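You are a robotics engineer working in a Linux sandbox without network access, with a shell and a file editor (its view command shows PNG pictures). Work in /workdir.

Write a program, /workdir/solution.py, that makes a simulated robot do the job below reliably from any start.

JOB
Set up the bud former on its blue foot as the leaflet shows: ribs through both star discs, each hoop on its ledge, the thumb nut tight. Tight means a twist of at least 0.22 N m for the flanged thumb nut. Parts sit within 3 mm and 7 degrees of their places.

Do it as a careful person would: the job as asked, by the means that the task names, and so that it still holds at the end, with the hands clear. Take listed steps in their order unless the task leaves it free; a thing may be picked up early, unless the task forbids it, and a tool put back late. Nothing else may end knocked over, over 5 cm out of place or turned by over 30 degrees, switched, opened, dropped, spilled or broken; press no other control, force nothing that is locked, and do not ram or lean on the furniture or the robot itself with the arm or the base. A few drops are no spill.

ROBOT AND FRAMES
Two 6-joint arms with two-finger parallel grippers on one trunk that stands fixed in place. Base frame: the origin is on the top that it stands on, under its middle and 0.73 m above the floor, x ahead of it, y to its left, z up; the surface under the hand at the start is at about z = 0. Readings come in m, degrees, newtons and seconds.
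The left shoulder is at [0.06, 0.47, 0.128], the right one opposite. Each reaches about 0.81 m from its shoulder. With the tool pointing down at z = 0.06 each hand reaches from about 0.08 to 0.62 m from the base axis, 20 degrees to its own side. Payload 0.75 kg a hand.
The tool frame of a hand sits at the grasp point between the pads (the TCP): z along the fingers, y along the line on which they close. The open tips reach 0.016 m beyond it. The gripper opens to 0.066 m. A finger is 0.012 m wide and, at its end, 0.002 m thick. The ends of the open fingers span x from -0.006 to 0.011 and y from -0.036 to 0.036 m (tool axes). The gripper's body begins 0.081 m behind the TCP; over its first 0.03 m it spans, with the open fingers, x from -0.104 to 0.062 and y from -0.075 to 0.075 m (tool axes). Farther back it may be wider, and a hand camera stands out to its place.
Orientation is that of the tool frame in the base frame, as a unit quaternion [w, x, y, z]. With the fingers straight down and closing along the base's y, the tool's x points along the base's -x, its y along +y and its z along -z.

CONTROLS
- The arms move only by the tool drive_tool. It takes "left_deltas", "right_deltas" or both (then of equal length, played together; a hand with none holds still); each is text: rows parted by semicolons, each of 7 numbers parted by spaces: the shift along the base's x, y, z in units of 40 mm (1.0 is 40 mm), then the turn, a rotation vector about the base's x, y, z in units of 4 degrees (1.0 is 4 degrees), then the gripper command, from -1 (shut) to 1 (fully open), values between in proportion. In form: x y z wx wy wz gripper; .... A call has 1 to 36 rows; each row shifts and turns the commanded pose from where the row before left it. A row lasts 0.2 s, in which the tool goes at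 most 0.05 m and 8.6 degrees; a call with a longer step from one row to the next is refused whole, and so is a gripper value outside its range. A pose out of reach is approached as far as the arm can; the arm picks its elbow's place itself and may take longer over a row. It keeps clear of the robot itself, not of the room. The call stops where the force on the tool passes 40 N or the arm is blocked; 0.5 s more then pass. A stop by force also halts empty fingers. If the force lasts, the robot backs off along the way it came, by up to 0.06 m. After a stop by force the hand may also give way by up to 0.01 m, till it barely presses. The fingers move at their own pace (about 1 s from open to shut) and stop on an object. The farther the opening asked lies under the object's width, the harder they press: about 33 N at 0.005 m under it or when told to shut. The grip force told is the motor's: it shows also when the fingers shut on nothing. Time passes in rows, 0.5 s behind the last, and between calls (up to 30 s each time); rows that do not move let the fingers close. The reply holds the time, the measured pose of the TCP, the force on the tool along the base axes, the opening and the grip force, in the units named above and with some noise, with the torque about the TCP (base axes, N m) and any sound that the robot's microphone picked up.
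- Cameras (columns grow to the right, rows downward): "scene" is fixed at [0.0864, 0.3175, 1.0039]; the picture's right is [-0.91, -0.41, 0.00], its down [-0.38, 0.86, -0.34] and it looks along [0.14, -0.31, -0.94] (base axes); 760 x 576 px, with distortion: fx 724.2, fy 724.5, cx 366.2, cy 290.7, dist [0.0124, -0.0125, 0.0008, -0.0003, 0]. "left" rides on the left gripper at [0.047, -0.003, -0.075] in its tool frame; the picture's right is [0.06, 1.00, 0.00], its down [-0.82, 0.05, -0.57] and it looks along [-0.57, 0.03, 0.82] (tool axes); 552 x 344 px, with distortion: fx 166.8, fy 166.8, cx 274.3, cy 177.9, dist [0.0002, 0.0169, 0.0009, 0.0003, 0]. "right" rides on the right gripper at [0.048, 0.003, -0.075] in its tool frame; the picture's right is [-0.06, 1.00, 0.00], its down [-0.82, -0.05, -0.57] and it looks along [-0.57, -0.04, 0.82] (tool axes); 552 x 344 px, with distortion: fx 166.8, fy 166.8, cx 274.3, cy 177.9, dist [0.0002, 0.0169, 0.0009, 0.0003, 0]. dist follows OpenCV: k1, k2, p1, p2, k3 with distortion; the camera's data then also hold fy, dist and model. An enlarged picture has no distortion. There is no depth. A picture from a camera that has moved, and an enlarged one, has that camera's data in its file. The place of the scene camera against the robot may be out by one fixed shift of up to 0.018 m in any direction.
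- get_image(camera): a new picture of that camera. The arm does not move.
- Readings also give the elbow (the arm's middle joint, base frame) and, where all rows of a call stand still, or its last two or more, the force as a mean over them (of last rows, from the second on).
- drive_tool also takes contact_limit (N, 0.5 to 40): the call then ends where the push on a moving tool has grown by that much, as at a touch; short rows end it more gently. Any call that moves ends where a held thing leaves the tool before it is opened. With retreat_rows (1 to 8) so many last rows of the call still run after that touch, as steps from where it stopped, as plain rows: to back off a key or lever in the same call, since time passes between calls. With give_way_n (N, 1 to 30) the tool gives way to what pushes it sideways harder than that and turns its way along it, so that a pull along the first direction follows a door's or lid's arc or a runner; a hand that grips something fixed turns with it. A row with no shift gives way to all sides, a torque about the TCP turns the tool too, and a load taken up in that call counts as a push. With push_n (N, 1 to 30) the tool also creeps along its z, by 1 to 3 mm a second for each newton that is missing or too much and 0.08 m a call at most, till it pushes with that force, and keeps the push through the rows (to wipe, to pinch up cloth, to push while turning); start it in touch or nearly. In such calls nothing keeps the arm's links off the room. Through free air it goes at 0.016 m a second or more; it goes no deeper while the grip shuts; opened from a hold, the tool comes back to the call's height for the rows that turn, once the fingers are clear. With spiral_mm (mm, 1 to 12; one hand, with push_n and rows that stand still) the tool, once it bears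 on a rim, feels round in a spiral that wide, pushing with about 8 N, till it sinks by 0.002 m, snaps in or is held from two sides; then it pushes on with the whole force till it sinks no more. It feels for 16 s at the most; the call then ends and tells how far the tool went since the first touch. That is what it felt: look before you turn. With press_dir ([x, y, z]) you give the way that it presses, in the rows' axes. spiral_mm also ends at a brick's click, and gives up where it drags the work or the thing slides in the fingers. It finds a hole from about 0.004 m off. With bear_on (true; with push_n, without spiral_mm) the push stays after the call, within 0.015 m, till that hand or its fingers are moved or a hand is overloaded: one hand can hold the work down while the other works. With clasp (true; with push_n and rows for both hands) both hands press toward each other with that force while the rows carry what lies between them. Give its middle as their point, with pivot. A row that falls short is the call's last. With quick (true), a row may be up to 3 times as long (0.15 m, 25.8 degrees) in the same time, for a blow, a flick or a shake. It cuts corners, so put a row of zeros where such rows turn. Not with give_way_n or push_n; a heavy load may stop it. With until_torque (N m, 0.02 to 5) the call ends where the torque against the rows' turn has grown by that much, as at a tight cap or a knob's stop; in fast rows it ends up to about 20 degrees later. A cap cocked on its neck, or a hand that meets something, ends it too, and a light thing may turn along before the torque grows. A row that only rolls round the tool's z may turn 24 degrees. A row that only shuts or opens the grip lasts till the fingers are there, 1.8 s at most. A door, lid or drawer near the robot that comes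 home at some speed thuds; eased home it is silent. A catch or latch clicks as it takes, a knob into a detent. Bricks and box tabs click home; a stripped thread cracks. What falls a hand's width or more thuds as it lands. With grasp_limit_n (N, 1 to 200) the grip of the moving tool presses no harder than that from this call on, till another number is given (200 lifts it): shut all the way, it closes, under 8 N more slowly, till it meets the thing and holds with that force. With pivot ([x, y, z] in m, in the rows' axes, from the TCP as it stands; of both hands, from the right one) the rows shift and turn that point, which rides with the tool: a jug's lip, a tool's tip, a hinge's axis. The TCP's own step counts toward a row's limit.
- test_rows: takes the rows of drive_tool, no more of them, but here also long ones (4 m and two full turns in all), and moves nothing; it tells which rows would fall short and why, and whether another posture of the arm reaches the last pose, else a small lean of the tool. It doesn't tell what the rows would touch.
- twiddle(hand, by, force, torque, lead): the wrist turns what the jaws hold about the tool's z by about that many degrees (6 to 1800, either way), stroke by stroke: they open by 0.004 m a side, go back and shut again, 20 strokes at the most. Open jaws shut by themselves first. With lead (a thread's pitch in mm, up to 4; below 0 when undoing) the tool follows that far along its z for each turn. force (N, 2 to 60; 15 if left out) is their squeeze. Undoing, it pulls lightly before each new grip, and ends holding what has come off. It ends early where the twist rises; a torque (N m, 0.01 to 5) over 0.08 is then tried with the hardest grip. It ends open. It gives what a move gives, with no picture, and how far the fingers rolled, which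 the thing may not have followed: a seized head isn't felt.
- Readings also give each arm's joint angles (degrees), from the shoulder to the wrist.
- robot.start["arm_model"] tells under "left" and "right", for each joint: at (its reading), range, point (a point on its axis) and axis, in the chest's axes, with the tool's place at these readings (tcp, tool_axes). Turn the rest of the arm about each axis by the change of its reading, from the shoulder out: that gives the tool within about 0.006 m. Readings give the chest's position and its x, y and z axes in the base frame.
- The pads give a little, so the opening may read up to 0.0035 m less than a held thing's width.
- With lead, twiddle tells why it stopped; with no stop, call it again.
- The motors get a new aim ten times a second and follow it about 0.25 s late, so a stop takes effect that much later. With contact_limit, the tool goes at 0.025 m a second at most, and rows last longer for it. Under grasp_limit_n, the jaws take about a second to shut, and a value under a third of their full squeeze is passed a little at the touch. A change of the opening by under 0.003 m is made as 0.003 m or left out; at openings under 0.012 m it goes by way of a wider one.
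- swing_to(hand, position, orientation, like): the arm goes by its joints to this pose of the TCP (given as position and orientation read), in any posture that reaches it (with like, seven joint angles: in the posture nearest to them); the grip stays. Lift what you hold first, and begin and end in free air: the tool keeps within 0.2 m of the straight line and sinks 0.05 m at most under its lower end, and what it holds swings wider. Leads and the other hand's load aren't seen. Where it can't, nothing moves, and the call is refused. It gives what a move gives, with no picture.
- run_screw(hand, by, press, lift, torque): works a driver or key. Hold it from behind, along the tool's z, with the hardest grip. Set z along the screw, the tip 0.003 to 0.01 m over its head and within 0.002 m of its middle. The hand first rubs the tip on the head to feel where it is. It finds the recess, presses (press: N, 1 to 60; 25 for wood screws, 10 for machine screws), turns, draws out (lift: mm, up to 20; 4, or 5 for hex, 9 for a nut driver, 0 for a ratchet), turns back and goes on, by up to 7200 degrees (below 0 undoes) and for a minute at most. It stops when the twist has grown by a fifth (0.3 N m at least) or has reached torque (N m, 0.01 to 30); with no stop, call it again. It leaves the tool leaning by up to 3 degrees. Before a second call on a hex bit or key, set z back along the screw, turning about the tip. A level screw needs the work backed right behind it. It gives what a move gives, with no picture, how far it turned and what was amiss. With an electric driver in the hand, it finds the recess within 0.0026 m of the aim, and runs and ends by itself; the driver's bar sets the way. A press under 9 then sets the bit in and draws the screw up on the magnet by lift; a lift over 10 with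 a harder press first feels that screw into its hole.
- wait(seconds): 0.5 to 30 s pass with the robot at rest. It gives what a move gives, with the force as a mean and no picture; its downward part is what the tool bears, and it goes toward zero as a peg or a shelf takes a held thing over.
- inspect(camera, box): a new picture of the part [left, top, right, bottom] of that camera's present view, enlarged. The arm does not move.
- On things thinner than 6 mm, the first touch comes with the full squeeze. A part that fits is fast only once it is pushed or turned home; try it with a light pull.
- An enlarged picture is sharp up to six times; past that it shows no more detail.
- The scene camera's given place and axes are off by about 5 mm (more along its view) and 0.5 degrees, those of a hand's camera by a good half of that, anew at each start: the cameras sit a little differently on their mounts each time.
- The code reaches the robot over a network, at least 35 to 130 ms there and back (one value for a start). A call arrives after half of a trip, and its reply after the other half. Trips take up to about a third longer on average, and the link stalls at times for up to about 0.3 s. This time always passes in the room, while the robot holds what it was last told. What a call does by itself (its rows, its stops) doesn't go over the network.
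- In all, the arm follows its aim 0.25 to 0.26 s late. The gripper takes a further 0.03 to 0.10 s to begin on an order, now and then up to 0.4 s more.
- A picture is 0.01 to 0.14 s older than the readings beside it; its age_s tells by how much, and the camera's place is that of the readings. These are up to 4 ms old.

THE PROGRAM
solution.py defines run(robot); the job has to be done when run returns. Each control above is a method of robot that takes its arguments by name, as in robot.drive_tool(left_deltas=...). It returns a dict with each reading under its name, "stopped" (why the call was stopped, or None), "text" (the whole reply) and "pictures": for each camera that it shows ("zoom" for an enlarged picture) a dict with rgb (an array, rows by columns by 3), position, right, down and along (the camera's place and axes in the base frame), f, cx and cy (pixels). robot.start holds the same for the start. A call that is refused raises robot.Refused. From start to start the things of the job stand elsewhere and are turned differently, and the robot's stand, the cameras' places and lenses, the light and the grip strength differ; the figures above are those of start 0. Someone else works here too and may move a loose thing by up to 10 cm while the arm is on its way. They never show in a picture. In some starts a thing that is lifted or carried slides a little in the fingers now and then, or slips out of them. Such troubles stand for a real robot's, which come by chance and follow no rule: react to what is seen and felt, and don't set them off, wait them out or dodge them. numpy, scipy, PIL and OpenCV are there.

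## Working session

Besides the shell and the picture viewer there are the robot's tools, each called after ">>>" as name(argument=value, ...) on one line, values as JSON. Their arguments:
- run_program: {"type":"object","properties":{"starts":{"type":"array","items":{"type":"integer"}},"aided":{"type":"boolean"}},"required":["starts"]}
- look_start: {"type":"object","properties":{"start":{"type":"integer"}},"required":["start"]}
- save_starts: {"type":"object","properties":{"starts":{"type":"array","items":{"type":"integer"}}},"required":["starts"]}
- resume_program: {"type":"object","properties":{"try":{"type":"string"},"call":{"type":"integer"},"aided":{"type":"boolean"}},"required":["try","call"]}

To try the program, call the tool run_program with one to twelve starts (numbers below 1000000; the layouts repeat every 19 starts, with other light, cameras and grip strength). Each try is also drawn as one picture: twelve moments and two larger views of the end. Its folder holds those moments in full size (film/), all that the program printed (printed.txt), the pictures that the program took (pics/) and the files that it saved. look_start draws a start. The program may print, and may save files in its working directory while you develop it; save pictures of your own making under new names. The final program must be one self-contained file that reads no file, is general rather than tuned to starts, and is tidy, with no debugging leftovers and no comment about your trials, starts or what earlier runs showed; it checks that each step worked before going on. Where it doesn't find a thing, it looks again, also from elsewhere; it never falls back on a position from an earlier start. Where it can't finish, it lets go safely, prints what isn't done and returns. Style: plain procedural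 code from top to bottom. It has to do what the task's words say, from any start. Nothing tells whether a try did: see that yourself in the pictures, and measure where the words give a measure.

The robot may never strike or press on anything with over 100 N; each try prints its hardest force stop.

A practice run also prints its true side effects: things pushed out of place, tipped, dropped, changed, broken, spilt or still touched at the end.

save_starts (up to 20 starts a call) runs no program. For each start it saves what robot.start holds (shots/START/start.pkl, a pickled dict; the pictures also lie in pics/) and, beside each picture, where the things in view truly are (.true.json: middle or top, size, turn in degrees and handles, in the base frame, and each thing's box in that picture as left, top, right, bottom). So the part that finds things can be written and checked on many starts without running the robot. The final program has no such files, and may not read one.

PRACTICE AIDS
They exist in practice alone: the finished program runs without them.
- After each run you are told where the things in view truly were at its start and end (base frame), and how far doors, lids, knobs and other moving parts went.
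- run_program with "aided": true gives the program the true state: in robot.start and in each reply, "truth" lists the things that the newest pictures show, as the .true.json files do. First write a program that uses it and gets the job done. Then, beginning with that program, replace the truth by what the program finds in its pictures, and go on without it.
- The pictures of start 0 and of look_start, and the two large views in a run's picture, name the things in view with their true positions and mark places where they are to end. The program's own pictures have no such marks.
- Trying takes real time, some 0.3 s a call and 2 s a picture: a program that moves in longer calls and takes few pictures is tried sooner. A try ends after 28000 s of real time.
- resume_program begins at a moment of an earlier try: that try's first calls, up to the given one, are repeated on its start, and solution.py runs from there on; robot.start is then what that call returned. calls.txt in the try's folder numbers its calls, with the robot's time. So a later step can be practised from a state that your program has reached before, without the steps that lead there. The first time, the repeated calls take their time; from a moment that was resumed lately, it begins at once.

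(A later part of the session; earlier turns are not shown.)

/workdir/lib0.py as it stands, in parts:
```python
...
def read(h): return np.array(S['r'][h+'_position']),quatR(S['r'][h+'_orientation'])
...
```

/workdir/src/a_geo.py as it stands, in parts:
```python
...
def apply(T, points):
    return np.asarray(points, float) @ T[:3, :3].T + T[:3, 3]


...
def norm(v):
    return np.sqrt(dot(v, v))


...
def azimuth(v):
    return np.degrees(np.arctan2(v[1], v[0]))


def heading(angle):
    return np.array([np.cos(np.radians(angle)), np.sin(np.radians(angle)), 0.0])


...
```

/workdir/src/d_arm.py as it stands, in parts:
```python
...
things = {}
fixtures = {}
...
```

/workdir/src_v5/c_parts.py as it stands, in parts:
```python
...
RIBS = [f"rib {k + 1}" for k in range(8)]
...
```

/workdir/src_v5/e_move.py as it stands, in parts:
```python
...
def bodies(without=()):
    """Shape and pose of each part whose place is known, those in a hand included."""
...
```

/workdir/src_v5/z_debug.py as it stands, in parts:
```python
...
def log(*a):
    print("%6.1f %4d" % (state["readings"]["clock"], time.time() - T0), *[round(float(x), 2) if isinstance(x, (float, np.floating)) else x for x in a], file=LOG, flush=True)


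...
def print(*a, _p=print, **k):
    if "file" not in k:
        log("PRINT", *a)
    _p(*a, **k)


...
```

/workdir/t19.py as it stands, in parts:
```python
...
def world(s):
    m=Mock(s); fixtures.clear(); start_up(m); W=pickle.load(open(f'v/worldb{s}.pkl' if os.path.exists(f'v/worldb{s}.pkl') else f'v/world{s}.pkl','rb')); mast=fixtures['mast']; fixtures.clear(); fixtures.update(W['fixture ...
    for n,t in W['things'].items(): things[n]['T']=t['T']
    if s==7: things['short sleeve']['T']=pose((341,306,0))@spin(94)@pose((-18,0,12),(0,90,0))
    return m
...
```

```bash
cd /workdir && cat src/z_debug.py; cat dev.py; cat lg.sh sv.py mv.py; cat t42.py t31.py t44.py
```

```text
import pickle, time, traceback
np.set_printoptions(precision=2, suppress=True, linewidth=200)
LOG = open("log.txt", "w")
KEPT = [0]
SEEN = set()
T0 = time.time()


def log(*a):
    print("%6.1f %4d" % (state["readings"]["clock"], time.time() - T0), *[round(float(x), 2) if isinstance(x, (float, np.floating)) else x for x in a], file=LOG, flush=True)


def keep(tag, view, **k):
    KEPT[0] += 1
    log("pic", KEPT[0], tag, *[v for n, v in k.items() if isinstance(v, float)], k.get("name", ""))
    d = {n: v for n, v in view.items() if isinstance(n, str) and n not in ("slopes", "fingers", "rgb", "maps")}
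    d["png"] = cv2.imencode(".png", view["rgb"])[1]
    d.update(tag=tag, info=k, things={n: dict(t) for n, t in things.items()}, fixtures={n: f[1] for n, f in fixtures.items()},
             arms={h: dict(a) for h, a in arms.items()}, readings={n: v for n, v in state["readings"].items() if n not in ("pictures", "text", "truth")})
    with open("views.pkl", "ab") as f:
        pickle.dump(d, f)


class Counting:
    def __init__(self, robot, calls=0):
        self._r, self.calls = robot, calls

    def __getattr__(self, name):
        f = getattr(self._r, name)
        if name in ("start", "Refused"):
            return f

        def call(**k):
            self.calls += 1
            r = f(**k)
            if name == "drive_tool":
                t = r["text"].split("\n")[0]
                import re
                key = re.sub(r"[-0-9.]+", "#", t)[:60]
                if key not in SEEN:
                    SEEN.add(key); log("TEXT", r["text"][:400].replace("\n", " | "))
            return r
        return call


def checkpoint(tag):
    import zlib
    log("CHECKPOINT", tag, state["robot"].calls)
    lenses = {c: {k: (np.zeros_like(v) if k == "rgb" else v) for k, v in l.items() if isinstance(k, str) and k not in ("slopes", "maps")} for c, l in state["lenses"].items()}
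    st = {k: v for k, v in state.items() if k not in ("robot", "lenses", "readings")}
    st.update(lenses=lenses, readings={n: v for n, v in state["readings"].items() if n not in ("pictures", "text", "truth")})
    open("state_%d.pkl" % state["robot"].calls, "wb").write(zlib.compress(pickle.dumps(dict(state=st, arms=arms, things=things, fixtures=fixtures, calls=state["robot"].calls))))


_start_up, _survey, _run = start_up, survey, run


def start_up(robot):
    if "RESUME" not in globals():
        return _start_up(Counting(robot))
    import base64, zlib
    ds = [pickle.loads(zlib.decompress(base64.b64decode(r))) for r in RESUME]
    d = min(ds, key=lambda d: abs(d["state"]["readings"]["clock"] - robot.start["clock"]) + 1000 * sum(norm(np.array(d["state"]["readings"][h + "_position"]) - robot.start[h + "_position"]) for h in ("left", "right")))
    state.update(d["state"], robot=Counting(robot, d["calls"])); arms.update(d["arms"]); things.update(d["things"]); fixtures.update(d["fixtures"])
    state.setdefault("observer", None)
    for arm in arms.values():
        arm.setdefault("doubt", AIM_DOUBT); arm.setdefault("width", 66)
    for t in things.values():
        t.setdefault("last", []); t.setdefault("touched", t["seat"] is not None)
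        if t["seat"] is not None and t["kind"] != "nut":
            STEPS.remove(t["kind"])


def survey(mishaps):
    if "RESUME" not in globals():
        _survey(mishaps)
        log("MISSING", missing(things))
        checkpoint("survey")


def print(*a, _p=print, **k):
    if "file" not in k:
        log("PRINT", *a)
    _p(*a, **k)


def run(robot):
    try:
        _run(robot)
    except Exception:
        log(traceback.format_exc()); print(traceback.format_exc()[-250:])
    log("END")


_play, _follow = play, follow


def play(hand, steps, **options):
    arm = arms[hand]
    arm.setdefault("true", read_pose(hand))
    for s in steps:
        arm["true"] = nudged(arm["true"], s)
    try:
        _play(hand, steps, **options)
    except Trouble:
        arm["true"] = read_pose(hand)
        raise


def follow(hand, path, free=True):
    arm, before = arms[hand], joints_now(hand)
    _follow(hand, path, free)
    if free and np.abs(joints_now(hand) - path[-1]).max() > 2.5:
        log("BIG MISS", joints_now(hand) - path[-1], state["readings"]["text"][:300].replace("\n", " | "))
    with open("moves.pkl", "ab") as f:
        pickle.dump(dict(hand=hand, path=np.array(path), before=before, after=joints_now(hand), true=joints_for(arm, arm["true"]), free=free, load=arm["load"],
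                         clock=state["readings"]["clock"], force=state["readings"][hand + "_contact_force"], torque=state["readings"][hand + "_torque"]), f)
import pickle,glob,sys,time,os,json
for f in sorted(glob.glob('/workdir/src/[a-y]_*.py')): exec(compile(open(f).read(),f,'exec'))
np.set_printoptions(precision=2,suppress=True,linewidth=200)
QUIET=[False]
def log(*a):
    if not QUIET[0]: print(*[round(float(x), 2) if isinstance(x, (float, np.floating)) else x for x in a])
def keep(*a,**k): pass
def rundir(n,s='*'): return glob.glob('/workdir/runs/%03d_*start%s'%(n,s))[0]
def views(n,s='*'):
    out=[None]
    with open(rundir(n,s)+'/views.pkl','rb') as f:
        while True:
            try: out.append(pickle.load(f))
            except Exception: return out
def restore(d):
    """set globals as they were when the view was kept; return the view"""
    things.clear(); things.update({n:dict(t) for n,t in d['things'].items()}); arms.update({h:dict(a) for h,a in d['arms'].items()}); state['readings']=d['readings']
    for n,T in d['fixtures'].items():
        if n in fixtures: fixtures[n]=(fixtures[n][0],T)
        elif n=='leaflet': fixtures[n]=(LEAFLET,T)
    v=make_view(dict(rgb=cv2.imdecode(d['png'],1),right=X,down=Y,along=Z,position=(0,0,0),f=1,cx=0,cy=0))
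    v.update({k:d[k] for k in ('T','f','centre','dist','q') if k in d})
    cam=min(arms,key=lambda h:norm(tool_pose(h)[:3,3]-v['T'][:3,3])) if 'q' in d else 'scene'; v['camera']=cam
    v['fingers']=[b for hand in arms for b in solids(arms[hand], joints_now(hand), opening_now(hand))[:2 if hand == cam else 4]]
    return v
def overlay(view,bs,others=(),sc=1.0,col=(0,255,0),im=None,text=''):
    if im is None: im=cv2.resize(view['rgb'],None,fx=sc,fy=sc,interpolation=cv2.INTER_CUBIC if sc>1 else cv2.INTER_AREA)
    if len(bs):
        p,a=seen_edges(view,bs,others,1500)
        for u,v in (project(view,p)+0.5)*sc-0.5: cv2.circle(im,(int(u*16),int(v*16)),9,col,-1,cv2.LINE_AA,4)
    if text: cv2.putText(im,text,(4,14),0,0.5,(0,0,0),3,cv2.LINE_AA); cv2.putText(im,text,(4,14),0,0.5,(255,255,0),1,cv2.LINE_AA)
    return im
def show(ims,cols=2,name='a'):
    h=max(i.shape[0] for i in ims);w=max(i.shape[1] for i in ims)
    g=np.zeros((h*((len(ims)+cols-1)//cols),w*cols,3),np.uint8)
    for k,i in enumerate(ims): g[(k//cols)*h:(k//cols)*h+i.shape[0],(k%cols)*w:(k%cols)*w+i.shape[1]]=i
    cv2.imwrite(f'/workdir/v/{name}.png',g[...,::-1])
def back(view,uv,z):
    d=view['T'][:3,:3]@np.r_[(np.array(uv)-view['centre'])/view['f'],1]; e=view['T'][:3,3]
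    return e+d*(z-e[2])/d[2]
class Mock:
    """kinematic stand-in: rows move the pose exactly"""
    def __init__(s,n):
        s.start=pickle.load(open(f'/workdir/shots/{n}/start.pkl','rb')); s.r={k:v for k,v in s.start.items() if k!='pictures'}; s.rows=0
    def drive_tool(s,**k):
        for h in('left','right'):
            for row in k.get(h+'_deltas','').split(';') if h+'_deltas' in k else ():
                v=np.array(row.split(),float); assert norm(v[:3])*40<=50 and norm(v[3:6])*4<=8.6,row
                w,x,y,z=s.r[h+'_orientation']; q=(Rotation.from_rotvec(v[3:6]*4,degrees=True)*Rotation.from_quat([x,y,z,w])).as_quat()
                s.r[h+'_orientation']=[q[3],*q[:3]]; s.r[h+'_position']=np.array(s.r[h+'_position'])+v[:3]*0.04; s.r[h+'_grip_width']=(v[6]+1)*0.033; s.r['clock']+=0.2
        s.r['clock']+=0.6
        return dict(s.r)

NAMES={'short sleeve':'short sleeve','long sleeve':'long sleeve','wide star disc':'wide disc','narrow star disc':'narrow disc','large former hoop':'large hoop','middle former hoop':'middle hoop','small former hoop':'small hoop','flanged thumb nut':'nut'}
def truth(s):
    """true poses of layout s"""
    out={}; ribs={}
    for f in glob.glob(f'/workdir/shots/{s%19}/pics/*.true.json'):
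        for t in json.load(open(f))['things']:
            c=np.array(t['centre'])*1000
            if t['name']=='plywood rib': ribs[round(c[0])]=(c,t['yaw']); continue
            n=NAMES[t['name']]; H=KINDS[n]['body']['middle'][2]
            out[n]=pose(c,(0,0,t['yaw']))@(pose(turn=(0,90,0)) if 'sleeve' in n and c[2]<13 else SAME)@pose((0,0,-H))
            if 'sleeve' in n and c[2]<13: out[n]=pose(c,(0,0,-8))@spin(90+0)@pose(turn=(0,90,0))@pose((0,0,-H)) 
    c,yaw=ribs[min(ribs)]; out['rack']=R=pose(c,(0,0,yaw))@pose((-46,0,-70))
    for k in range(8): out[f'rib {k+1}']=R@pose((0,36*k,0))
    return out
def load_state(n,s,k):
    """restore the k-th checkpoint"""
    import zlib
    fs=sorted(glob.glob(rundir(n,s)+'/state_*.pkl'),key=lambda f:int(f.split('_')[-1][:-4]))
    d=pickle.loads(zlib.decompress(open(fs[k],'rb').read()))
    for a,b in ((state,'state'),(arms,'arms'),(things,'things'),(fixtures,'fixtures')): a.clear(); a.update(d[b])
    return fs[k]
#!/bin/bash
# lg.sh run start [from [to]] : compact log
grep -v -E " pic |^  |Traceback|CHECKPOINT| cal | cand " runs/$(printf %03d $1)_start$2/log.txt | awk -v a=${3:-0} -v b=${4:-99999} '$1>=a && $1<=b {$1=int($1); $2=""; print}' | sed -E 's/(\.[0-9])[0-9]([] ])/\1\2/g; s/(\.[0-9])[0-9]([] ])/\1\2/g; s/\[ /[/g; s/ \]/]/g; s/ +/ /g' | cut -c1-170
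from dev import *
# sv.py run start cols scale idx...   (overlay of known things; idx with 'n' suffix: none)
n,s,cols,sc=int(sys.argv[1]),sys.argv[2],int(sys.argv[3]),float(sys.argv[4]); V=views(n,s); ims=[]
for a in sys.argv[5:]:
    d=V[int(a.rstrip('n'))]; v=restore(d)
    if 'name' in d['info'] and 'T' in d['info']:
        nm=d['info']['name']; bs=[(body_of(nm),d['info']['T'])]; oth=bodies([nm])
    else: bs=bodies(); oth=[]
    ims.append(overlay(v,[] if a.endswith('n') else bs,oth+v['fingers'],sc=sc*552/v['rgb'].shape[1],text=a+' '+d['tag']))
show(ims,cols)
from dev import *
def moves(n,s):
    out=[]
    with open(rundir(n,s)+'/moves.pkl','rb') as f:
        while True:
            try: out.append(pickle.load(f))
            except Exception: return out
if __name__=='__main__':
    np.set_printoptions(precision=1)
    n,s,a,b=int(sys.argv[1]),sys.argv[2],float(sys.argv[3]),float(sys.argv[4])
    QUIET[0]=True; start_up(Mock(int(s)%19))
    for m in moves(n,s):
        if a<=m['clock']<=b:
            arm=arms[m['hand']]; g=m['path'][-1]
            print(int(m['clock']),m['hand'][0],'F' if m['free'] else '-',len(m['path']),'goal',g,'miss',m['after']-g,'mm',gap(links(arm,g)[1],links(arm,m['after'])[1])[:3],'F',np.array(m['force']))
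from t19 import *
for s in map(int,sys.argv[1:]):
    world(s); F=things['foot']['T']; print('layout',s,F[:2,3].round(),'leaflet',fixtures['leaflet'][1][:2,3].round(),round(azimuth(fixtures['leaflet'][1][:3,0])),arms['left']['shoulder'])
    for n in ['short sleeve','wide disc','long sleeve','narrow disc']: put(n,seats(n)[0][1])
    for n,a in zip(RIBS[1:],(0,-45,90,-90,135,-135,180)): put(n,pose((0,0,16))@spin(a))
    seat=pose((0,0,16))@spin(45); h='left'; cl=obstacles(h,[RIBS[0]],False)
    for c,w,G in KINDS['rib']['grasps'][:-12]:
        qs=[joints_to(arms[h],T@G) for T in way_in('rib',seat,0)]
        if all(abs(q[5])<163 for q in qs) and min(q[2] for q in qs)>3:
            print(gd(G),'bend',[round(q[2]) for q in qs],'pitch',round(qs[0][4]),'roll',round(qs[0][3]),'clear',[round(clearance(solids(arms[h],q,6),cl)) for q in qs],round(clearance(solids(arms[h],qs[-1],16),cl)), round(lane_strain(h,reach_lane(on_foot(seat)@G,6)),1))
from t19 import *
for s in map(int,sys.argv[1:]):
    world(s); F=things['foot']['T']; print('layout',s,F[:2,3].round(),'rack x',[round(things[r]['T'][0,3]) for r in RIBS], 'y',[round(things[RIBS[k]]['T'][1,3]) for k in (0,7)],'yaw',round(azimuth(things[RIBS[0]]['T'][:3,0])))
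    for n in ['short sleeve','wide disc','long sleeve','narrow disc']: put(n,seats(n)[0][1])
    gs=KINDS['rib']['grasps'][:-12]
    picks={}
    for h in arms:
        cl={n:obstacles(h,[n],False) for n in RIBS}
        picks[h]=np.array([[best_pick(h,n,G,w,cl[n])[0] for n in RIBS] for c,w,G in gs])
    for k,a in enumerate((0,-45,45,-90,90)):
        seat=pose((0,0,16))@spin(a); row=[]
        n=RIBS[0]
        g=best_place.__globals__; old=g['seats']; g['seats']=lambda n:[(0,seat)]
        for nb in ((),(-a,) if abs(a)==45 else (45,-45)):
          tot=[];pls=[]
          for h in arms:
            cl=np.vstack([obstacles(h,[n],False)]+[apply(F@seat@spin(b),body_of(n)['skin']) for b in nb])
            pl=np.array([c+best_place(h,n,G,w,cl)[0] for c,w,G in gs]); pls.append('%s %4.1f(%2d)%9s'%(h[0],pl.min(),np.isfinite(pl).sum(),gd(gs[pl.argmin()][2])))
            tot.append((pl[:,None]+picks[h]).min(0))
          row.append('%s %s'%(' '.join(pls),' '.join('%3.0f'%v if v<99 else '  -' for v in np.min(tot,0))))
        g['seats']=old
        print('%5d'%a,' | '.join(row),flush=True)
from dev import *
QUIET[0]=True
for s in (121,114,122,126):
    start_up(Mock(s%19)); load_state(28,s,4)
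    name='rib 8'
    print(s,'foot',things['foot']['T'][:3,3],'leaflet',fixtures['leaflet'][1][:3,3],'rack',azimuth(things['rack']['T'][:3,0]),[n for n in things if things[n]['seat'] is not None])
    for h in arms:
        arm=arms[h]; cloud=obstacles(h,[name],False); out=[]
        for c,w,G in KINDS['rib']['grasps']:
            if w>10: continue
            for cost,seat in seats(name):
                way=[(eased(arm,T@G,0 if k else 4),6) for k,T in enumerate(way_in('rib',seat,0))]
                lane=reach_lane(h,way[-1][0],6)+way
                st=lane_strain(h,lane)
                if st<np.inf:
                    cl=min(clearance(solids(arm,joints_to(arm,T),g),cloud) for T,g in lane)
                    if cl>-1:
                        p=apply(G,(2.5,0,8)); lean=np.degrees(np.arctan2(G[0,2],-G[2,2]))
                        out.append((c+st+4*np.exp(-cl/3),f"({p[0]:.0f},{p[2]:.0f}) L{lean:.0f} f{int(G[1,1]<0)} c{c:.1f} s{st:.1f} cl{cl:.1f} pick {best_pick(h,name,G,w,cloud)[0]:.1f}"))
        print(' ',h,len(out))
        for t,l in sorted(out)[:9]: print('     %.1f'%t,l)
```

```bash
cd /workdir && ./lg.sh 29 151 330 900 | cut -c1-150 | head -230
```

```text
332 land [1.1 -0.5 -0.0] [-0.1 -0.1 -0.0]
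333 shut 22.4 33.5 [-0.3 0.7 0.4 0.1 0.0 0.0]
336 hold 0 0.9 [-0.2 0.0 -0.1 0.0 0.0 -0.1] 22.4
336 PLACE long sleeve right drop 0 89.73
342 hold 0 0.9 [-0.0 0.0 0.1 -0.2 0.0 -0.1] 22.4
342 foot 0.9 [-0.9 -0.6 -0.1 -0.0 -0.0 -0.2]
344 land [-0.1 0.4 0.5] [-0.0 -0.1 -0.0]
344 feed 31.9 [0.3 -0.4 -31.9 0.0 0.1 0.0] [-5.8 -4.8 -5.7]
346 feed 23.3 [-2.0 -0.0 -23.3 0.0 0.0 0.0] [-3.3 -3.7 -4.7]
348 feed 15.9 [-1.2 -0.0 -15.9 0.0 0.2 0.0] [3.4 3.6 1.5]
350 feed 7.4 [-1.1 -0.0 -7.4 0.2 -0.1 0.0] [3.6 3.8 0.6]
352 feed 0.1 [-0.2 -0.4 -0.1 0.0 0.1 -0.0] [-2.6 -2.7 -3.1]
354 down [-0.5 -0.0 -0.1 0.1 -0.0 -0.0]
357 down [0.5 -0.1 -0.4 0.2 -0.0 -0.2]
360 down [-0.9 -0.3 -0.0 0.2 -0.0 0.0]
362 down [-0.6 0.0 -0.2 0.2 -0.0 0.1]
362 hold 0 0.9 [0.0 -0.0 -0.0 0.2 0.0 -0.0] 22.4
369 foot 0.8 [0.2 0.0 0.1 0.1 -0.0 -0.1]
369 SET long sleeve 0.9 [0.4 0.6 -0.4 0.0 -0.1 0.5]
369 PLAN narrow disc 1.0 ('left', np.float64(41.61235893242431), 30, array([-23.1 , -23.1 , 15.6]))
384 see narrow disc 0.9 [0.0 0.7 -0.7 -0.4 0.2 -1.0]
388 land [0.4 -0.1 -0.1] [-0.0 -0.1 0.1]
388 see narrow disc 0.9 [0.3 0.3 -0.0 0.1 -0.1 0.0]
390 land [0.4 0.4 -0.4] [-0.2 -0.0 -0.1]
392 shut 39.5 32.6 [-0.3 -0.5 -0.4 0.0 -0.1 0.1]
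392 square narrow disc [0.9 0.2]
395 hold 0 0.9 [-1.1 0.2 -0.1 0.6 -0.1 0.6] 39.5
395 PLACE narrow disc left drop 0 -90.61
405 hold 0 0.9 [0.1 -0.0 0.0 0.0 0.1 0.0] 39.7
405 foot 0.9 [0.0 1.8 -0.6 -0.1 0.1 -0.0]
408 land [-0.0 0.4 0.3] [-0.1 0.2 -0.0]
408 feed 31.9 [-0.5 -0.1 -31.9 0.1 -0.2 0.0] [4. -7.5 2.7]
410 feed 22.7 [0.0 -0.4 -22.7 0.0 -0.3 0.0] [-0.9 1.7 -2.7]
411 feed 13.1 [0.1 1.0 -13.1 -0.0 -0.1 0.1] [5.9 -9.9 2.7]
413 feed 3.8 [0.2 -0.3 -3.8 -0.1 -0.1 -0.1] [-2. 5.2 -4.2]
415 feed -5.0 [0.3 0.2 5.0 -0.0 -0.2 0.0] [5.8 -8.5 2.3]
417 down [0.6 0.1 1.5 0.0 -0.2 0.2]
417 hold 0 0.9 [-0. 0. -0.0 -0.0 0.1 0.0] 39.7
424 foot 0.8 [0.5 -0.3 -0.7 -0.0 -0.3 -0.0]
424 SET narrow disc 0.9 [-0.6 0.5 1.0 0.0 0.1 0.5]
424 PLAN rib 8 5.6 ('left', 6, 65, array([22.81, 0. , 131.6]))
434 see rib 8 0.9 [1.8 -2.2 -0.1 0.1 -0.4 0.0]
437 land [0.5 0.1 -0.4] [0.0 -0.2 -0.0]
437 see rib 8 0.9 [-0.8 0.0 -0.8 0.0 0.2 -0.1]
440 land [1.2 -0.8 -0.1] [0.1 0.2 0.1]
441 shut 5.1 32.9 [0.7 -0.7 0.9 -0.0 -0.1 -0.1]
444 hold 0 0.8 [-0.5 0.3 -0.3 0.0 -0.3 0.3] 5.1
444 PLACE rib 8 left drop 0 -0.71
456 observer -139.99
462 foot 0.7 [-1.3 1.2 -0.4 0.1 0.4 -0.0]
462 foot 0.8 [0.7 -3.7 1.3 -0.2 -0.3 0.1]
462 hold 0 0.8 [2.0 0.3 -1.7 -0.7 0.0 -0.9] 5.1
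465 land [0.3 6.9 2.8] [1.1 0.6 0.2]
469 land [-3.3 3.9 7.3] [0.1 -0.6 0.7]
472 land [-2.4 2.9 8.1] [0.1 -0.2 0.7]
476 land [-4.2 2.9 3.2] [-0.1 0.1 0.5]
479 land [-4.1 4.0 4.4] [0.2 -0.2 0.5]
483 land [-3.1 4.2 6.7] [0.3 -0.2 0.6]
489 foot 0.8 [0.4 -3.8 1.9 -0.1 -0.0 -0.6]
489 hold 0 0.8 [0.3 0.2 -0.7 -1.1 -1.9 0.1] 5.1
489 entered wide disc 0.0 1 0.07
494 land [2.1 4.6 1.4] [0.9 0.8 0.5]
498 land [-1.7 1.1 3.2] [0.0 -0.0 0.1]
501 land [-1.4 1.4 3.4] [-0.0 -0.2 0.1]
505 land [-2.8 0.9 3.1] [0.0 -0.3 0.1]
508 land [-1.6 1.2 2.6] [-0.0 -0.0 0.2]
512 land [-1.4 1.7 3.8] [0.3 -0.0 0.2]
517 foot 0.7 [1.0 -4.0 1.9 -0.1 -0.1 0.0]
517 hold 0 0.7 [0.4 -0.4 0.6 0.8 -2.6 0.5] 5.1
517 hold 6 0.7 [0.4 -0.4 0.5 0.8 -2.6 0.4] 5.1
517 entered wide disc 1.5 1 0.42
522 land [1.4 -1.0 -2.4] [-0.2 0.3 -0.5]
526 land [0.3 -0.9 -0.8] [-0.2 0.0 0.1]
530 foot 0.5 [1.6 -0.1 1.2 -0.2 -0.5 1.1]
530 hold 0 0.8 [-1.0 -0.7 0.4 2.8 -1.7 -1.5] 5.1
530 entered wide disc -1.5 1 0.06
535 land [-1.1 -0.7 -2.7] [-0.1 0.0 -0.0]
540 foot 0.5 [1.6 -2.9 1.4 -0.0 -0.3 0.3]
540 hold 0 0.7 [0.6 0.6 -1.2 -1.8 -3.2 1.1] 5.1
540 hold 6 0.7 [0.7 0.6 -1.2 -1.8 -3.2 1.2] 5.1
540 entered wide disc 3.0 1 0.52
545 land [2.6 -1.2 -0.1] [-0.0 0.1 -0.5]
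548 land [-5.3 -2.2 -6.5] [-0.6 -0.2 0.1]
553 land [4.5 -0.9 2.3] [0.1 -0.0 -0.3]
556 land [-6.7 -2.2 -6.4] [-0.6 -0.2 -0.1]
561 land [4.1 -0.9 3.4] [0.1 -0.0 -0.4]
565 land [-3.3 -1.5 -3.2] [-0.5 0.0 -0.1]
570 foot 0.5 [2.7 -2.2 1.2 0.0 -0.6 0.7]
570 hold 0 0.8 [0.3 0.1 0.3 0.7 -2.0 -0.8] 5.1
570 entered wide disc -3.0 1 0.98
573 TROUBLE the rib does not go into the wide disc
573 PRINT Mishap: the rib does not go into the wide disc
580 refoot 0.7 [1.0 -1.0 -0.6 0.1 -0.0 4.7]
580 PLACE rib 8 left drop 0 3.99
589 observer -138.37
595 foot 0.7 [-1.5 1.2 1.0 -0.0 0.3 0.0]
595 foot 0.8 [1.6 -3.2 0.4 -0.0 -0.2 0.4]
595 hold 0 0.9 [1.8 -0.0 0.8 -0.9 -0.2 0.7] 4.7
598 land [3.0 -1.6 0.9] [-0.1 0.2 -0.3]
602 land [1.3 -1.9 1.6] [0.1 -0.0 -0.2]
605 land [0.7 -1.7 -0.5] [0. 0.0 -0.1]
609 land [1.6 -1.2 -0.2] [0.0 -0.0 -0.2]
613 land [0.9 -1.6 0.3] [-0.0 -0.1 -0.1]
617 land [0.6 -0.5 0.9] [-0.0 0.0 -0.2]
621 foot 0.8 [1.5 -3.4 0.4 -0.0 -0.2 0.3]
621 hold 0 0.8 [0.1 -0.0 0.2 0.0 -2.2 -0.1] 4.7
621 entered wide disc 0.0 -1 0.3
626 land [0.8 0.2 -0.2] [0.0 0.2 -0.1]
631 foot 0.6 [1.3 -3.1 0.6 -0.1 -0.4 -0.1]
631 hold 0 0.8 [0.1 0.1 1.1 -0.4 -1.7 -0.5] 4.7
631 entered wide disc 1.5 -1 -0.44
636 land [0.8 -0.1 0.0] [0.1 0.1 -0.2]
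640 foot 0.8 [1.4 -3.5 0.6 -0.0 -0.2 -0.9]
640 hold 0 0.9 [0.6 -0.0 -1.1 -0.7 -0.4 0.2] 4.7
640 entered wide disc -1.5 -1 7.13
643 land [-0.4 -0.7 -0.7] [-0.4 -0.0 0.0]
647 foot 0.8 [1.8 -3.7 0.5 -0.1 -0.4 0.5]
647 hold 0 0.8 [-0.6 -0.1 0.6 0.9 -1.0 -0.5] 4.7
647 entered narrow disc 0.0 -1 -0.27
651 land [0.2 -1.8 -0.0] [-0.5 -0.0 0.0]
655 land [-0.9 -1.8 -0.1] [-0.5 0.0 0.3]
659 land [1.5 -1.3 1.5] [-0. -0.1 -0.1]
663 land [-1.3 -1.4 -0.7] [-0.3 -0.1 -0.0]
666 land [0.7 -1.5 0.2] [-0.3 -0.1 -0.1]
670 land [-1.0 -1.0 -1.5] [-0.3 -0.1 0.1]
675 foot 0.8 [1.4 -3.7 0.6 -0.2 -0.5 1.0]
675 hold 0 0.8 [-0.0 -0.0 0.2 1.1 -4.0 -0.6] 4.9
675 entered narrow disc 1.5 -1 -0.18
679 land [0.7 -1.1 -0.2] [-0.0 0.2 -0.1]
683 land [1.2 -0.4 -0.3] [-0.0 0.1 -0.0]
687 foot 0.7 [2.1 -3.3 0.4 -0.1 -0.3 0.9]
687 hold 0 0.8 [0.2 0.0 -0.7 0.1 -2.9 -0.1] 4.9
687 entered narrow disc -1.5 -1 0.07
692 land [1.5 -2.7 0.8] [-0.2 0.1 0.0]
696 land [2.1 -1.9 1.] [-0.4 0.0 -0.0]
700 land [0.7 -1.2 -1.6] [-0.2 0.2 0.0]
704 land [2.6 -1.6 1.2] [-0.2 0.2 -0.1]
708 land [0.0 -0.9 -3.4] [-0.1 0.2 0.1]
711 land [-0.8 -0.5 -4.0] [-0.6 0.0 0.1]
716 foot 0.7 [2.0 -3.5 0.3 -0.2 -0.4 1.3]
716 hold 0 0.8 [-0.3 0. 0.2 1.4 -4.2 -1.1] 5.1
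716 entered narrow disc 3.0 -1 -0.31
716 TROUBLE the left arm does not reach that far
716 PRINT Mishap: the left arm does not reach that far
726 refoot 0.7 [2.1 -0.9 -0.5 0.2 -0.0 -3.7]
726 HANDOVER rib 8 left 31.2 [287.3 12.4 173.1]
741 hold 0 0.2 [0.2 -0.6 0.1 -0.7 -0.9 0.3] 4.7
741 hold 6 0.2 [-0.5 -0.4 -0.5 -0.3 6.0 0.1] 4.7
741 hold 39 0.6 [-4.4 -0.3 -5.5 -1.5 -34.7 1.4] 4.7
750 see rib 8 0.4 [8.5 3.9 0.4 -0.4 -0.5 0.9]
756 PRINT Mishap: the rib 8 is not where it was
773 refoot 0.7 [-0.5 -0.5 -0.6 0.2 -0.0 4.0]
813 PLAN rib 6 5.9 ('left', 6, 65, array([20.69, -0. , 127.1]))
830 see rib 6 0.9 [1.2 1.1 -1.2 -0.1 -0.3 0.0]
834 land [-0.4 -0.5 0.2] [0.1 -0.1 -0.2]
834 see rib 6 0.9 [0.1 -0.8 -0.3 -0.1 0.0 -0.1]
837 land [-0.0 -0.9 0.4] [-0.1 -0.5 -0.1]
838 shut 5.1 33.4 [-0.8 0.3 0.2 0.1 0.5 0.1]
841 hold 0 0.9 [-0.2 1.1 0.0 0.3 0.2 0.2] 5.1
841 PLACE rib 6 left drop 0 4.33
857 observer -137.03
864 foot 0.6 [-1.9 1.7 1.4 -0.2 0.2 -0.4]
864 foot 0.7 [2.1 -3.3 -0.0 0.0 -0.2 0.5]
864 hold 0 0.9 [1.4 0.1 -1.6 -0.8 0.0 0.7] 4.9
867 land [4.4 -8.2 4.0] [1.5 0.2 0.3]
870 land [5.0 -6.7 5.7] [0.5 0.3 0.7]
874 land [5.2 -7.8 7.6] [0.9 0.0 1.1]
878 land [2.2 -7.0 11.0] [0.7 -0.1 0.9]
881 land [2.0 -6.9 9.9] [0.6 0.3 1.1]
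885 land [2.3 -6.8 10.5] [0.6 0.0 1.0]
892 foot 0.4 [2.6 -3.3 -0.3 -0.0 -0.0 -0.2]
892 hold 0 0.7 [-3.4 -0.0 1.8 1.2 1.7 -1.0] 4.7
892 hold 6 0.7 [-3.4 -0.0 1.8 1.1 1.7 -0.9] 4.7
892 entered wide disc 0.0 1 0.33
897 land [-0.9 -2.8 1.9] [0.3 0.3 0.3]
```

```bash
cd /workdir && grep " pic " runs/029_start151/log.txt | awk '$1>420 && $1<900' | awk '{printf "%s:%s:%s ", $4, int($1), $5} END {print ""}'; python3 mv.py 29 151 444 490; ls runs/029_start151/
```

```text
57:424:foot 58:424:sight 59:434:sight 60:437:sight 61:444:sight 62:462:foot 63:462:foot 64:462:sight 65:462:sight 66:489:foot 67:489:sight 68:517:foot 69:517:sight 70:517:sight 71:530:foot 72:530:sight 73:540:foot 74:540:sight 75:540:sight 76:570:foot 77:570:sight 78:573:mishap 79:595:foot 80:595:foot 81:595:sight 82:595:sight 83:621:foot 84:621:sight 85:631:foot 86:631:sight 87:640:foot 88:640:sight 89:640:sight 90:647:foot 91:647:sight 92:675:foot 93:675:sight 94:687:foot 95:687:sight 96:716:foot 97:716:sight 98:716:mishap 99:741:sight 100:741:sight 101:741:sight 102:750:sight 103:756:mishap 104:806:survey 105:810:survey 106:813:survey 107:830:sight 108:834:sight 109:841:sight 110:864:foot 111:864:foot 112:864:sight 113:864:sight 114:892:foot 115:892:sight 116:892:sight 
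444 l - 9 goal [-14.6  41.1  67.5 -73.5  71.4 103.8] miss [ 0.  -0.1  0.1 -0.   0.1 -0.2] mm [-0.5  0.1  0.5] F [-8.7  3.5 -3. ]
456 l F 45 goal [-65.9  52.2  47.   58.1  67.8 -85.4] miss [-0.  -0.2  0.4 -0.  -0.3 -0.2] mm [-0.6 -0.2 -0.7] F [  4.9 -12.5   2.3]
462 r F 25 goal [ 19.2   8.9 106.3  60.4  57.5 -93.5] miss [-0.1  0.4 -0.4 -0.1  0.3 -0.1] mm [ 1.2  0.1 -0.4] F [-1.7  0.3 -1.6]
465 l F 5 goal [-67.4  59.8  32.8  56.4  80.6 -83.3] miss [ 0.4 -0.3  0.6 -0.3  0.3  0.9] mm [ 2.1  5.1 -1.7] F [ 0.6 -0.6  0.2]
467 l - 3 goal [-66.5  60.5  31.6  56.2  80.1 -82.4] miss [ 0.1  0.2 -0.2 -0.  -0.1 -0.3] mm [ 0.9 -0.5 -0.3] F [  7.7 -14.5   0.8]
469 l F 5 goal [-67.4  59.8  32.8  56.4  80.6 -83.3] miss [ 0.6 -0.1  0.6  0.7 -0.2 -0.6] mm [ 6.2  5.2 -0.5] F [ 2.6 -0.9 -0.7]
470 l - 3 goal [-66.5  60.5  31.6  56.2  80.1 -82.4] miss [-0.1  0.3 -0.5 -0.2  0.   0.2] mm [-0.4 -1.6 -0.9] F [  6.5 -16.1   2.3]
472 l F 4 goal [-67.4  59.8  32.8  56.4  80.6 -83.3] miss [ 0.8  0.5 -0.4  0.2 -0.  -0. ] mm [ 7.3  4.2 -1.8] F [ 6.4 -4.9 -1. ]
474 l - 2 goal [-66.5  60.5  31.6  56.2  80.1 -82.4] miss [-0.1  0.2 -0.2 -0.1  0.1  0. ] mm [-0.9 -0.7 -1. ] F [ 1.5 -2.2 -1.3]
476 l F 4 goal [-67.4  59.8  32.8  56.4  80.6 -83.3] miss [ 0.6 -0.2 -0.1 -0.3  0.   0.2] mm [4.6 3.9 2.1] F [-2.2 12.6 -4.3]
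477 l - 3 goal [-66.5  60.5  31.6  56.2  80.1 -82.4] miss [-0.   0.2 -0.4 -0.   0.1 -0. ] mm [ 0.3 -0.7  0.6] F [-5.2 14.1 -4.6]
479 l F 5 goal [-67.4  59.8  32.8  56.4  80.6 -83.3] miss [ 0.6 -0.2  0.2  0.3  0.1  0.1] mm [4.8 4.7 1.5] F [-3.6 17.  -4. ]
481 l - 3 goal [-66.5  60.5  31.6  56.2  80.1 -82.4] miss [-0.1  0.1 -0.1 -0.2 -0.1  0.1] mm [-0.7 -1.2 -0.8] F [ 0.5 -1.2 -1.2]
483 l F 4 goal [-67.4  59.8  32.8  56.4  80.6 -83.3] miss [ 0.7  0.1  0.1  0.3 -0.   0.1] mm [ 6.2  4.9 -0.5] F [ 1.2  9.7 -2.9]
489 l - 25 goal [-67.4  50.   50.8  58.4  67.6 -86.5] miss [ 0.4  0.4 -0.6  0.1 -0.  -0.1] mm [ 4.   0.7 -0.4] F [  6.9 -12.9   1. ]
calls.txt
film
film.png
log.txt
moves.pkl
pics
printed.txt
solution.py
state_105.pkl
state_132.pkl
state_159.pkl
state_184.pkl
state_448.pkl
state_562.pkl
state_600.pkl
state_661.pkl
state_702.pkl
state_72.pkl
views.pkl
```

```bash
cd /workdir && python3 sv.py 29 151 3 1.0 62 63 64 66 67 78n 79n 80n 98n
```

```text
(no output)
```

View /workdir/v/a.png

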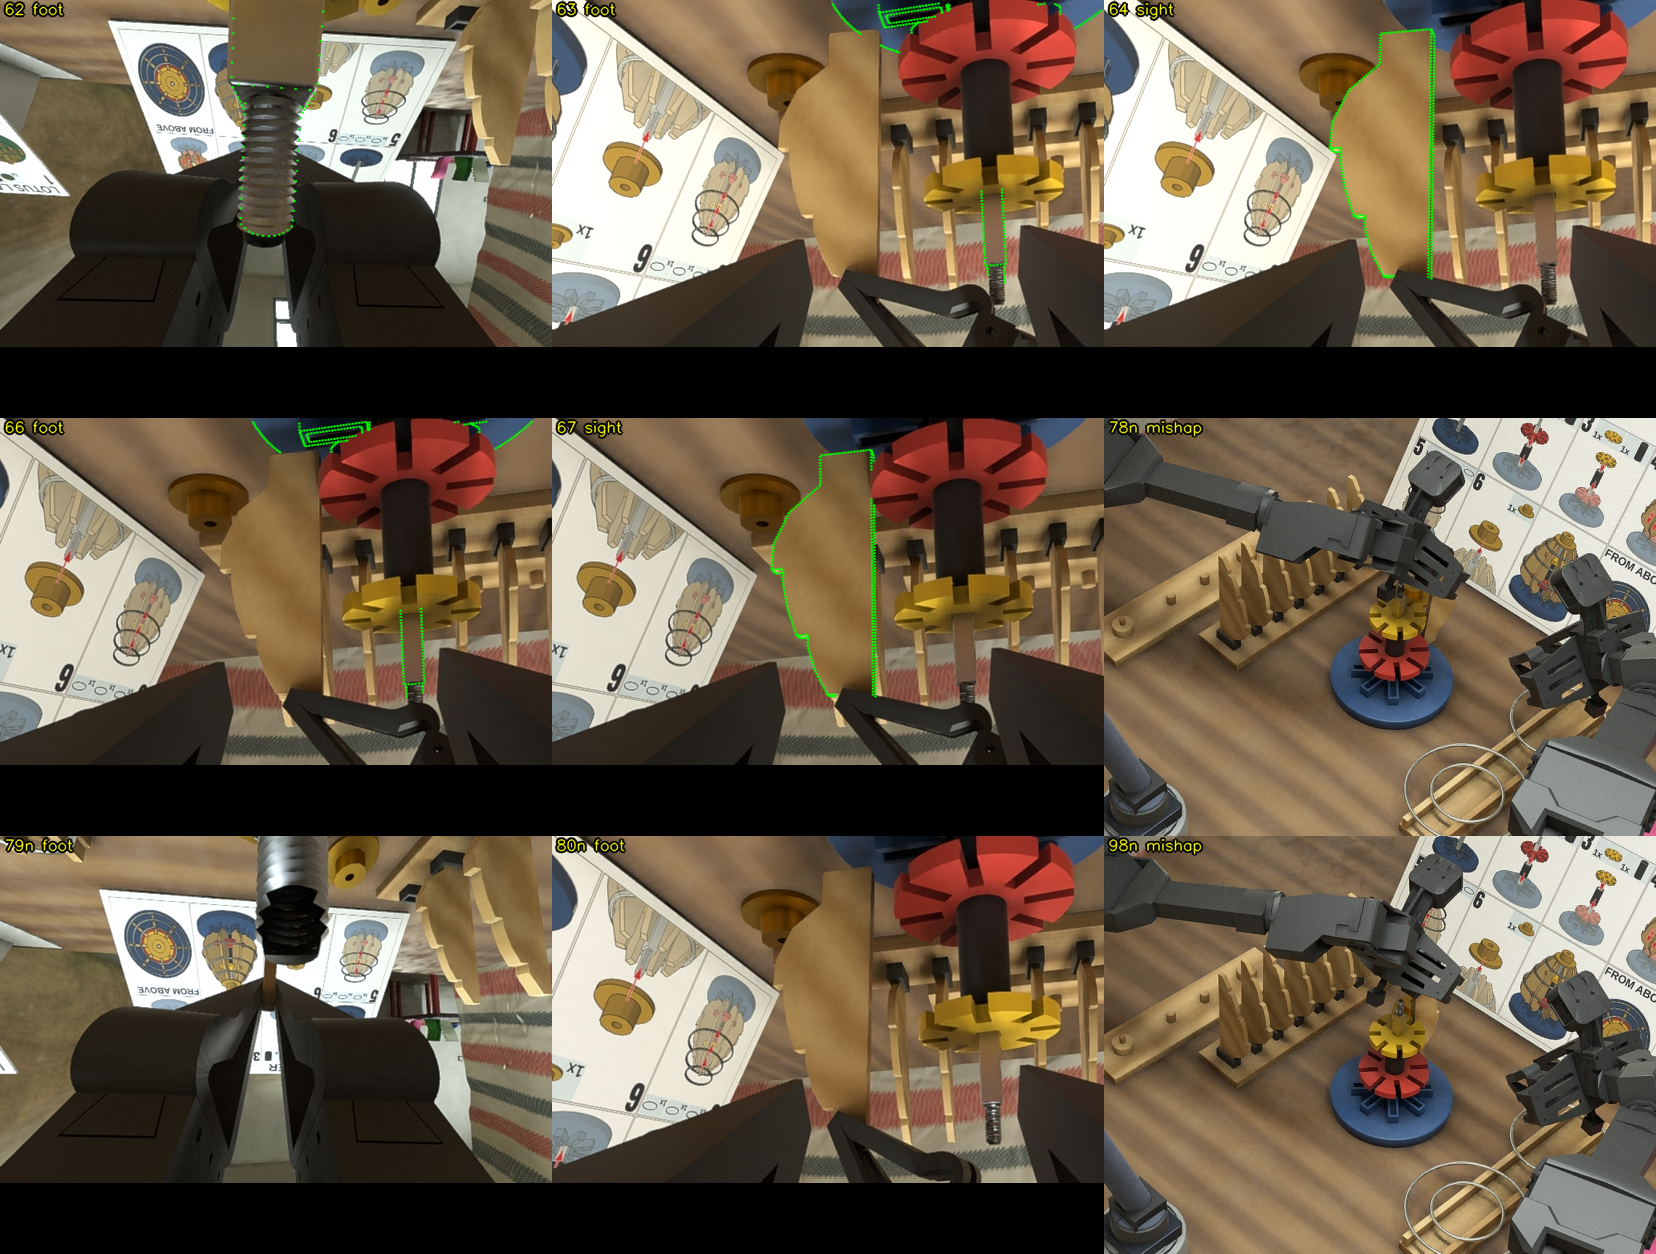

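```bash
cd /workdir && cat t19.py; for d in runs/02[5-9]_start*; do python3 - "$d" <<'E'
import sys,re
d=sys.argv[1]; L=open(d+'/log.txt').read().split('\n'); out=[]; cur=None
for l in L:
    w=l.split()
    if len(w)<3: continue
    if w[2]=='PLAN' and w[3]=='rib':
        m=re.search(r"\('(\w+)', [\d.]+, (\d+), array\(\[ *([-\d.]+) *, *[-\d.]+ *, *([-\d.]+)",l)
        if m: g='%s%s@%d'%(m[1][0],m[2],float(m[4])); ho=''
    if w[2]=='HANDOVER' and w[3]=='rib': ho='H'
    if w[2]=='PLACE' and w[3]=='rib': cur=[float(w[0]),round(float(w[-1])/45)*45,0,0,0,w[5][0]]
    if cur and w[2]=='land': cur[2]+=1
    if cur and w[2]=='entered': cur[3]+=1
    if cur and w[2]=='hop': cur[4]+=1
    if cur and w[2] in('SET','TROUBLE'):
        try: out.append('%d:%s%s %ds l%d e%d h%d%s'%(cur[1],g,ho,float(w[0])-cur[0],cur[2],cur[3],cur[4],'!' if w[2]=='TROUBLE' else ''))
        except NameError: pass
        cur=None
if out: print(d[5:],int(d.split('start')[1])%19,' | '.join(out[:4]))
E
done
```

```text
from dev import *
QUIET[0]=True
def world(s):
    m=Mock(s); fixtures.clear(); start_up(m); W=pickle.load(open(f'v/worldb{s}.pkl' if os.path.exists(f'v/worldb{s}.pkl') else f'v/world{s}.pkl','rb')); mast=fixtures['mast']; fixtures.clear(); fixtures.update(W['fixtures']); fixtures.pop('pole',0); fixtures['mast']=mast
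    for n,t in W['things'].items(): things[n]['T']=t['T']
    if s==7: things['short sleeve']['T']=pose((341,306,0))@spin(94)@pose((-18,0,12),(0,90,0))
    return m
def put(n,seat): things[n].update(seat=seat,T=things['foot']['T']@seat)
def gd(G): return 'L%d z%d'%(round(180-tilt_of(G))*(1 if G[0,2]>=0 else -1),G[2,3])
def step(kind):
    t0=time.time()
    plan=next(filter(None,(plan_pick(n,0) for n in sorted(pending(kind),key=lambda n:-things[n]['T'][0,3]))))
    hand,n,S,G,w=plan; txt='%s %s %s'%(n[0]+n.split()[-1][:1],hand[0],gd(G))
    for k in range(4):
        c,pl=best_place(hand,n,G,w,obstacles(hand,[n],False))
        if pl: break
        c,p=plan_handover(hand,n,G,w,placings(other(hand),n)); hand=other(hand); G,w=p[2:]; txt+=' => %s c%.0f'%(gd(G),c)
    bend=min(joints_to(arms[hand],T@G)[2] for T in way_in(kind,*pl)[1:])
    put(n,pl[0]); return txt+' c%.1f a%d d%d b%d'%(c,azimuth(on_foot(pl[0])[:3,0]),pl[1],bend)
if __name__=='__main__':
  for s in map(int,sys.argv[1:]):
    world(s); t0=time.time()
    out=[]
    for k in STEPS:
        try: out.append(step(k))
        except Exception as e: out.append("FAIL %s %r"%(k,e)); n=pending(k)[0]; put(n,seats(n)[0][1])
    print(s,things['foot']['T'][:2,3].round(),round(time.time()-t0),'s\n  '+' | '.join(out),flush=True)
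028_start114 0 0:l50@133H 100s l10 e6 h1 | -45:r50@75 48s l3 e2 h1 | 45:l10@91 48s l2 e2 h1 | 90:l20@92 48s l2 e2 h1
028_start122 8 0:l50@133 46s l2 e2 h1 | -45:r30@76 45s l2 e2 h1 | 45:l20@92 50s l2 e2 h1 | 90:l20@92 53s l3 e2 h1
028_start126 12 0:l10@134 78s l7 e5 h1 | 45:l20@92 70s l8 e2 h1 | -180:l10@133 62s l4 e4 h1 | 90:l20@92 68s l7 e2 h1
028_start127 13 0:l50@133H 70s l7 e5 h0!
029_start136 3 0:l50@133 52s l3 e2 h2 | -45:r30@76 49s l2 e2 h1 | 45:l30@76 50s l2 e2 h1 | -90:r30@73 46s l2 e2 h1
029_start140 7 0:l50@133 84s l7 e6 h1 | -45:r60@69 47s l2 e2 h1 | 45:l10@91 51s l2 e2 h2 | 90:l10@91 48s l2 e2 h1
029_start142 9 0:l65@131 91s l9 e2 h3 | -45:r30@92 44s l2 e2 h1 | -90:r30@92 49s l3 e2 h1 | 180:r30@73 51s l2 e2 h1
029_start143 10 0:l30@134 43s l2 e2 h1 | -90:l30@134 65s l4 e4 h1 | 45:l10@91 55s l4 e2 h1 | 135:l10@134 57s l4 e3 h1
029_start145 12 0:l10@134 42s l2 e2 h1 | 45:l20@92 47s l2 e2 h1 | 180:l10@133 43s l2 e2 h1 | 90:l20@92 76s l10 e2 h1
029_start146 13 0:l50@133 44s l2 e2 h1 | -45:r40@75 48s l3 e2 h1 | 45:l10@91 50s l3 e2 h1 | 90:l20@92 51s l3 e2 h1
029_start149 16 0:l65@131 128s l21 e4 h1 | -45:r50@91 51s l4 e2 h1 | 90:l10@91 49s l2 e2 h1 | 180:r50@133 45s l2 e2 h1
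029_start151 18 0:l65@131 128s l21 e5 h0! | 0:l65@131 135s l23 e7 h0! | 0:l65@127 137s l21 e4 h1 | 90:l0@92 116s l16 e5 h0!
```

```bash
cd /workdir && cat > t52.py <<'E'
from t19 import *
for s in range(19):
    world(s); F=things['foot']['T']; L=fixtures['leaflet'][1]
    a,b=things[RIBS[0]]['T'][:2,3],things[RIBS[7]]['T'][:2,3]
    others=np.vstack([apply(T,bd['skin']) for bd,T in bodies(['foot'])+[f for n,f in fixtures.items() if n in('board','rails')]])
    d=norm(others[:,:2]-F[:2,3]); k=d.argmin()
    free=[max(m for m in range(0,50,2) if all(norm(others[:,:2]-F[:2,3]-j*heading(h)[:2]).min()>78 for j in range(0,m+1,2)) or m==0) for h in (90,135,180,225)]
    print(s,'foot',F[:2,3].round(),'leaflet',L[:2,3].round(),round(azimuth(L[:3,0])),'rack',a.round(),b.round(),round(azimuth(things[RIBS[0]]['T'][:3,0])),'gap',round(d[k]-75),'at',round(azimuth(others[k]-F[:3,3])),'free',free)
E
python3 t52.py
```

```text
0 foot [325. -32.] leaflet [539.  49.] 0 rack [234. 159.] [486. 150.] -92 gap 40 at 84 free [36, 48, 48, 48]
1 foot [323. -29.] leaflet [498. -73.] 1 rack [ 74. 137.] [325. 162.] -84 gap 31 at 154 free [40, 28, 32, 48]
2 foot [320. -28.] leaflet [537. -30.] 1 rack [127. 181.] [379. 175.] -91 gap 33 at -6 free [48, 48, 48, 48]
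3 foot [371. -27.] leaflet [582. -23.] 0 rack [113. 136.] [362. 174.] -81 gap 32 at -102 free [48, 48, 48, 36]
4 foot [322.  18.] leaflet [512. -21.] 1 rack [195. 201.] [446. 185.] -94 gap 28 at 85 free [24, 36, 48, 48]
5 foot [322. -35.] leaflet [ 527. -111.] -1 rack [177. 144.] [429. 159.] -87 gap 40 at 90 free [36, 48, 48, 48]
6 foot [321. -35.] leaflet [507.  15.] 0 rack [197. 127.] [448. 157.] -83 gap 28 at 96 free [24, 32, 48, 48]
7 foot [323. -31.] leaflet [526. -28.] -2 rack [222. 140.] [471. 179.] -81 gap 30 at -168 free [34, 42, 26, 32]
8 foot [323. -32.] leaflet [515.  11.] 0 rack [162. 149.] [414. 151.] -90 gap 36 at 97 free [32, 46, 48, 48]
9 foot [369. -33.] leaflet [ 575. -100.] -1 rack [167. 164.] [418. 141.] -95 gap 30 at 85 free [26, 42, 48, 48]
10 foot [365.  21.] leaflet [575.   9.] 1 rack [280. 205.] [532. 197.] -92 gap 36 at 81 free [32, 46, 48, 48]
11 foot [322. -26.] leaflet [526. -51.] 0 rack [192. 172.] [442. 137.] -98 gap 31 at -103 free [28, 46, 48, 34]
12 foot [319.  71.] leaflet [482.  52.] 3 rack [174. 247.] [426. 249.] -90 gap 30 at 92 free [26, 38, 48, 48]Traceback (most recent call last):
  File "/workdir/t52.py", line 3, in <module>
    world(s); F=things['foot']['T']; L=fixtures['leaflet'][1]
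    ~~~~~^^^
  File "/workdir/t19.py", line 4, in world
    m=Mock(s); fixtures.clear(); start_up(m); W=pickle.load(open(f'v/worldb{s}.pkl' if os.path.exists(f'v/worldb{s}.pkl') else f'v/world{s}.pkl','rb')); mast=fixtures['mast']; fixtures.clear(); fixtures.update(W['fixtures']); fixtures.pop('pole',0); fixtures['mast']=mast
                                                            ~~~~^^^^^^^^^^^^^^^^^^^^^^^^^^^^^^^^^^^^^^^^^^^^^^^^^^^^^^^^^^^^^^^^^^^^^^^^^^^^^^^^^^^^^^
FileNotFoundError: [Errno 2] No such file or directory: 'v/world13.pkl'
```

```bash
cd /workdir && ls v/*.pkl; ls -d runs/*start1[3-8] runs/*start1[2-5][0-9] | tr '\n' ' '; for s in 14 15 17; do ls runs/*_start$s/state* 2>/dev/null | head -3; ls shots/$s; done; nproc; free -g
```

```text
v/cal.pkl
v/items.pkl
v/world0.pkl
v/world1.pkl
v/world10.pkl
v/world11.pkl
v/world2.pkl
v/world3.pkl
v/world4.pkl
v/world5.pkl
v/world6.pkl
v/world7.pkl
v/world8.pkl
v/world9.pkl
v/worldb0.pkl
v/worldb10.pkl
v/worldb12.pkl
v/worldb14.pkl
v/worldb15.pkl
v/worldb16.pkl
v/worldb17.pkl
v/worldb18.pkl
v/worldb2.pkl
v/worldb8.pkl
v/worldb9.pkl
runs/006_start17 runs/009_start17 runs/026_start13 runs/026_start14 runs/026_start15 runs/026_start16 runs/026_start17 runs/026_start18 runs/027_start13 runs/028_start121 runs/028_start122 runs/028_start124 runs/028_start126 runs/028_start127 runs/028_start130 runs/028_start132 runs/029_start136 runs/029_start140 runs/029_start142 runs/029_start143 runs/029_start145 runs/029_start146 runs/029_start149 runs/029_start151 pics
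start.pkl
pics
start.pkl
pics
start.pkl
2
               total        used        free      shared  buff/cache   available
Mem:               3           0           3           0           0           3
Swap:              0           0           0
```

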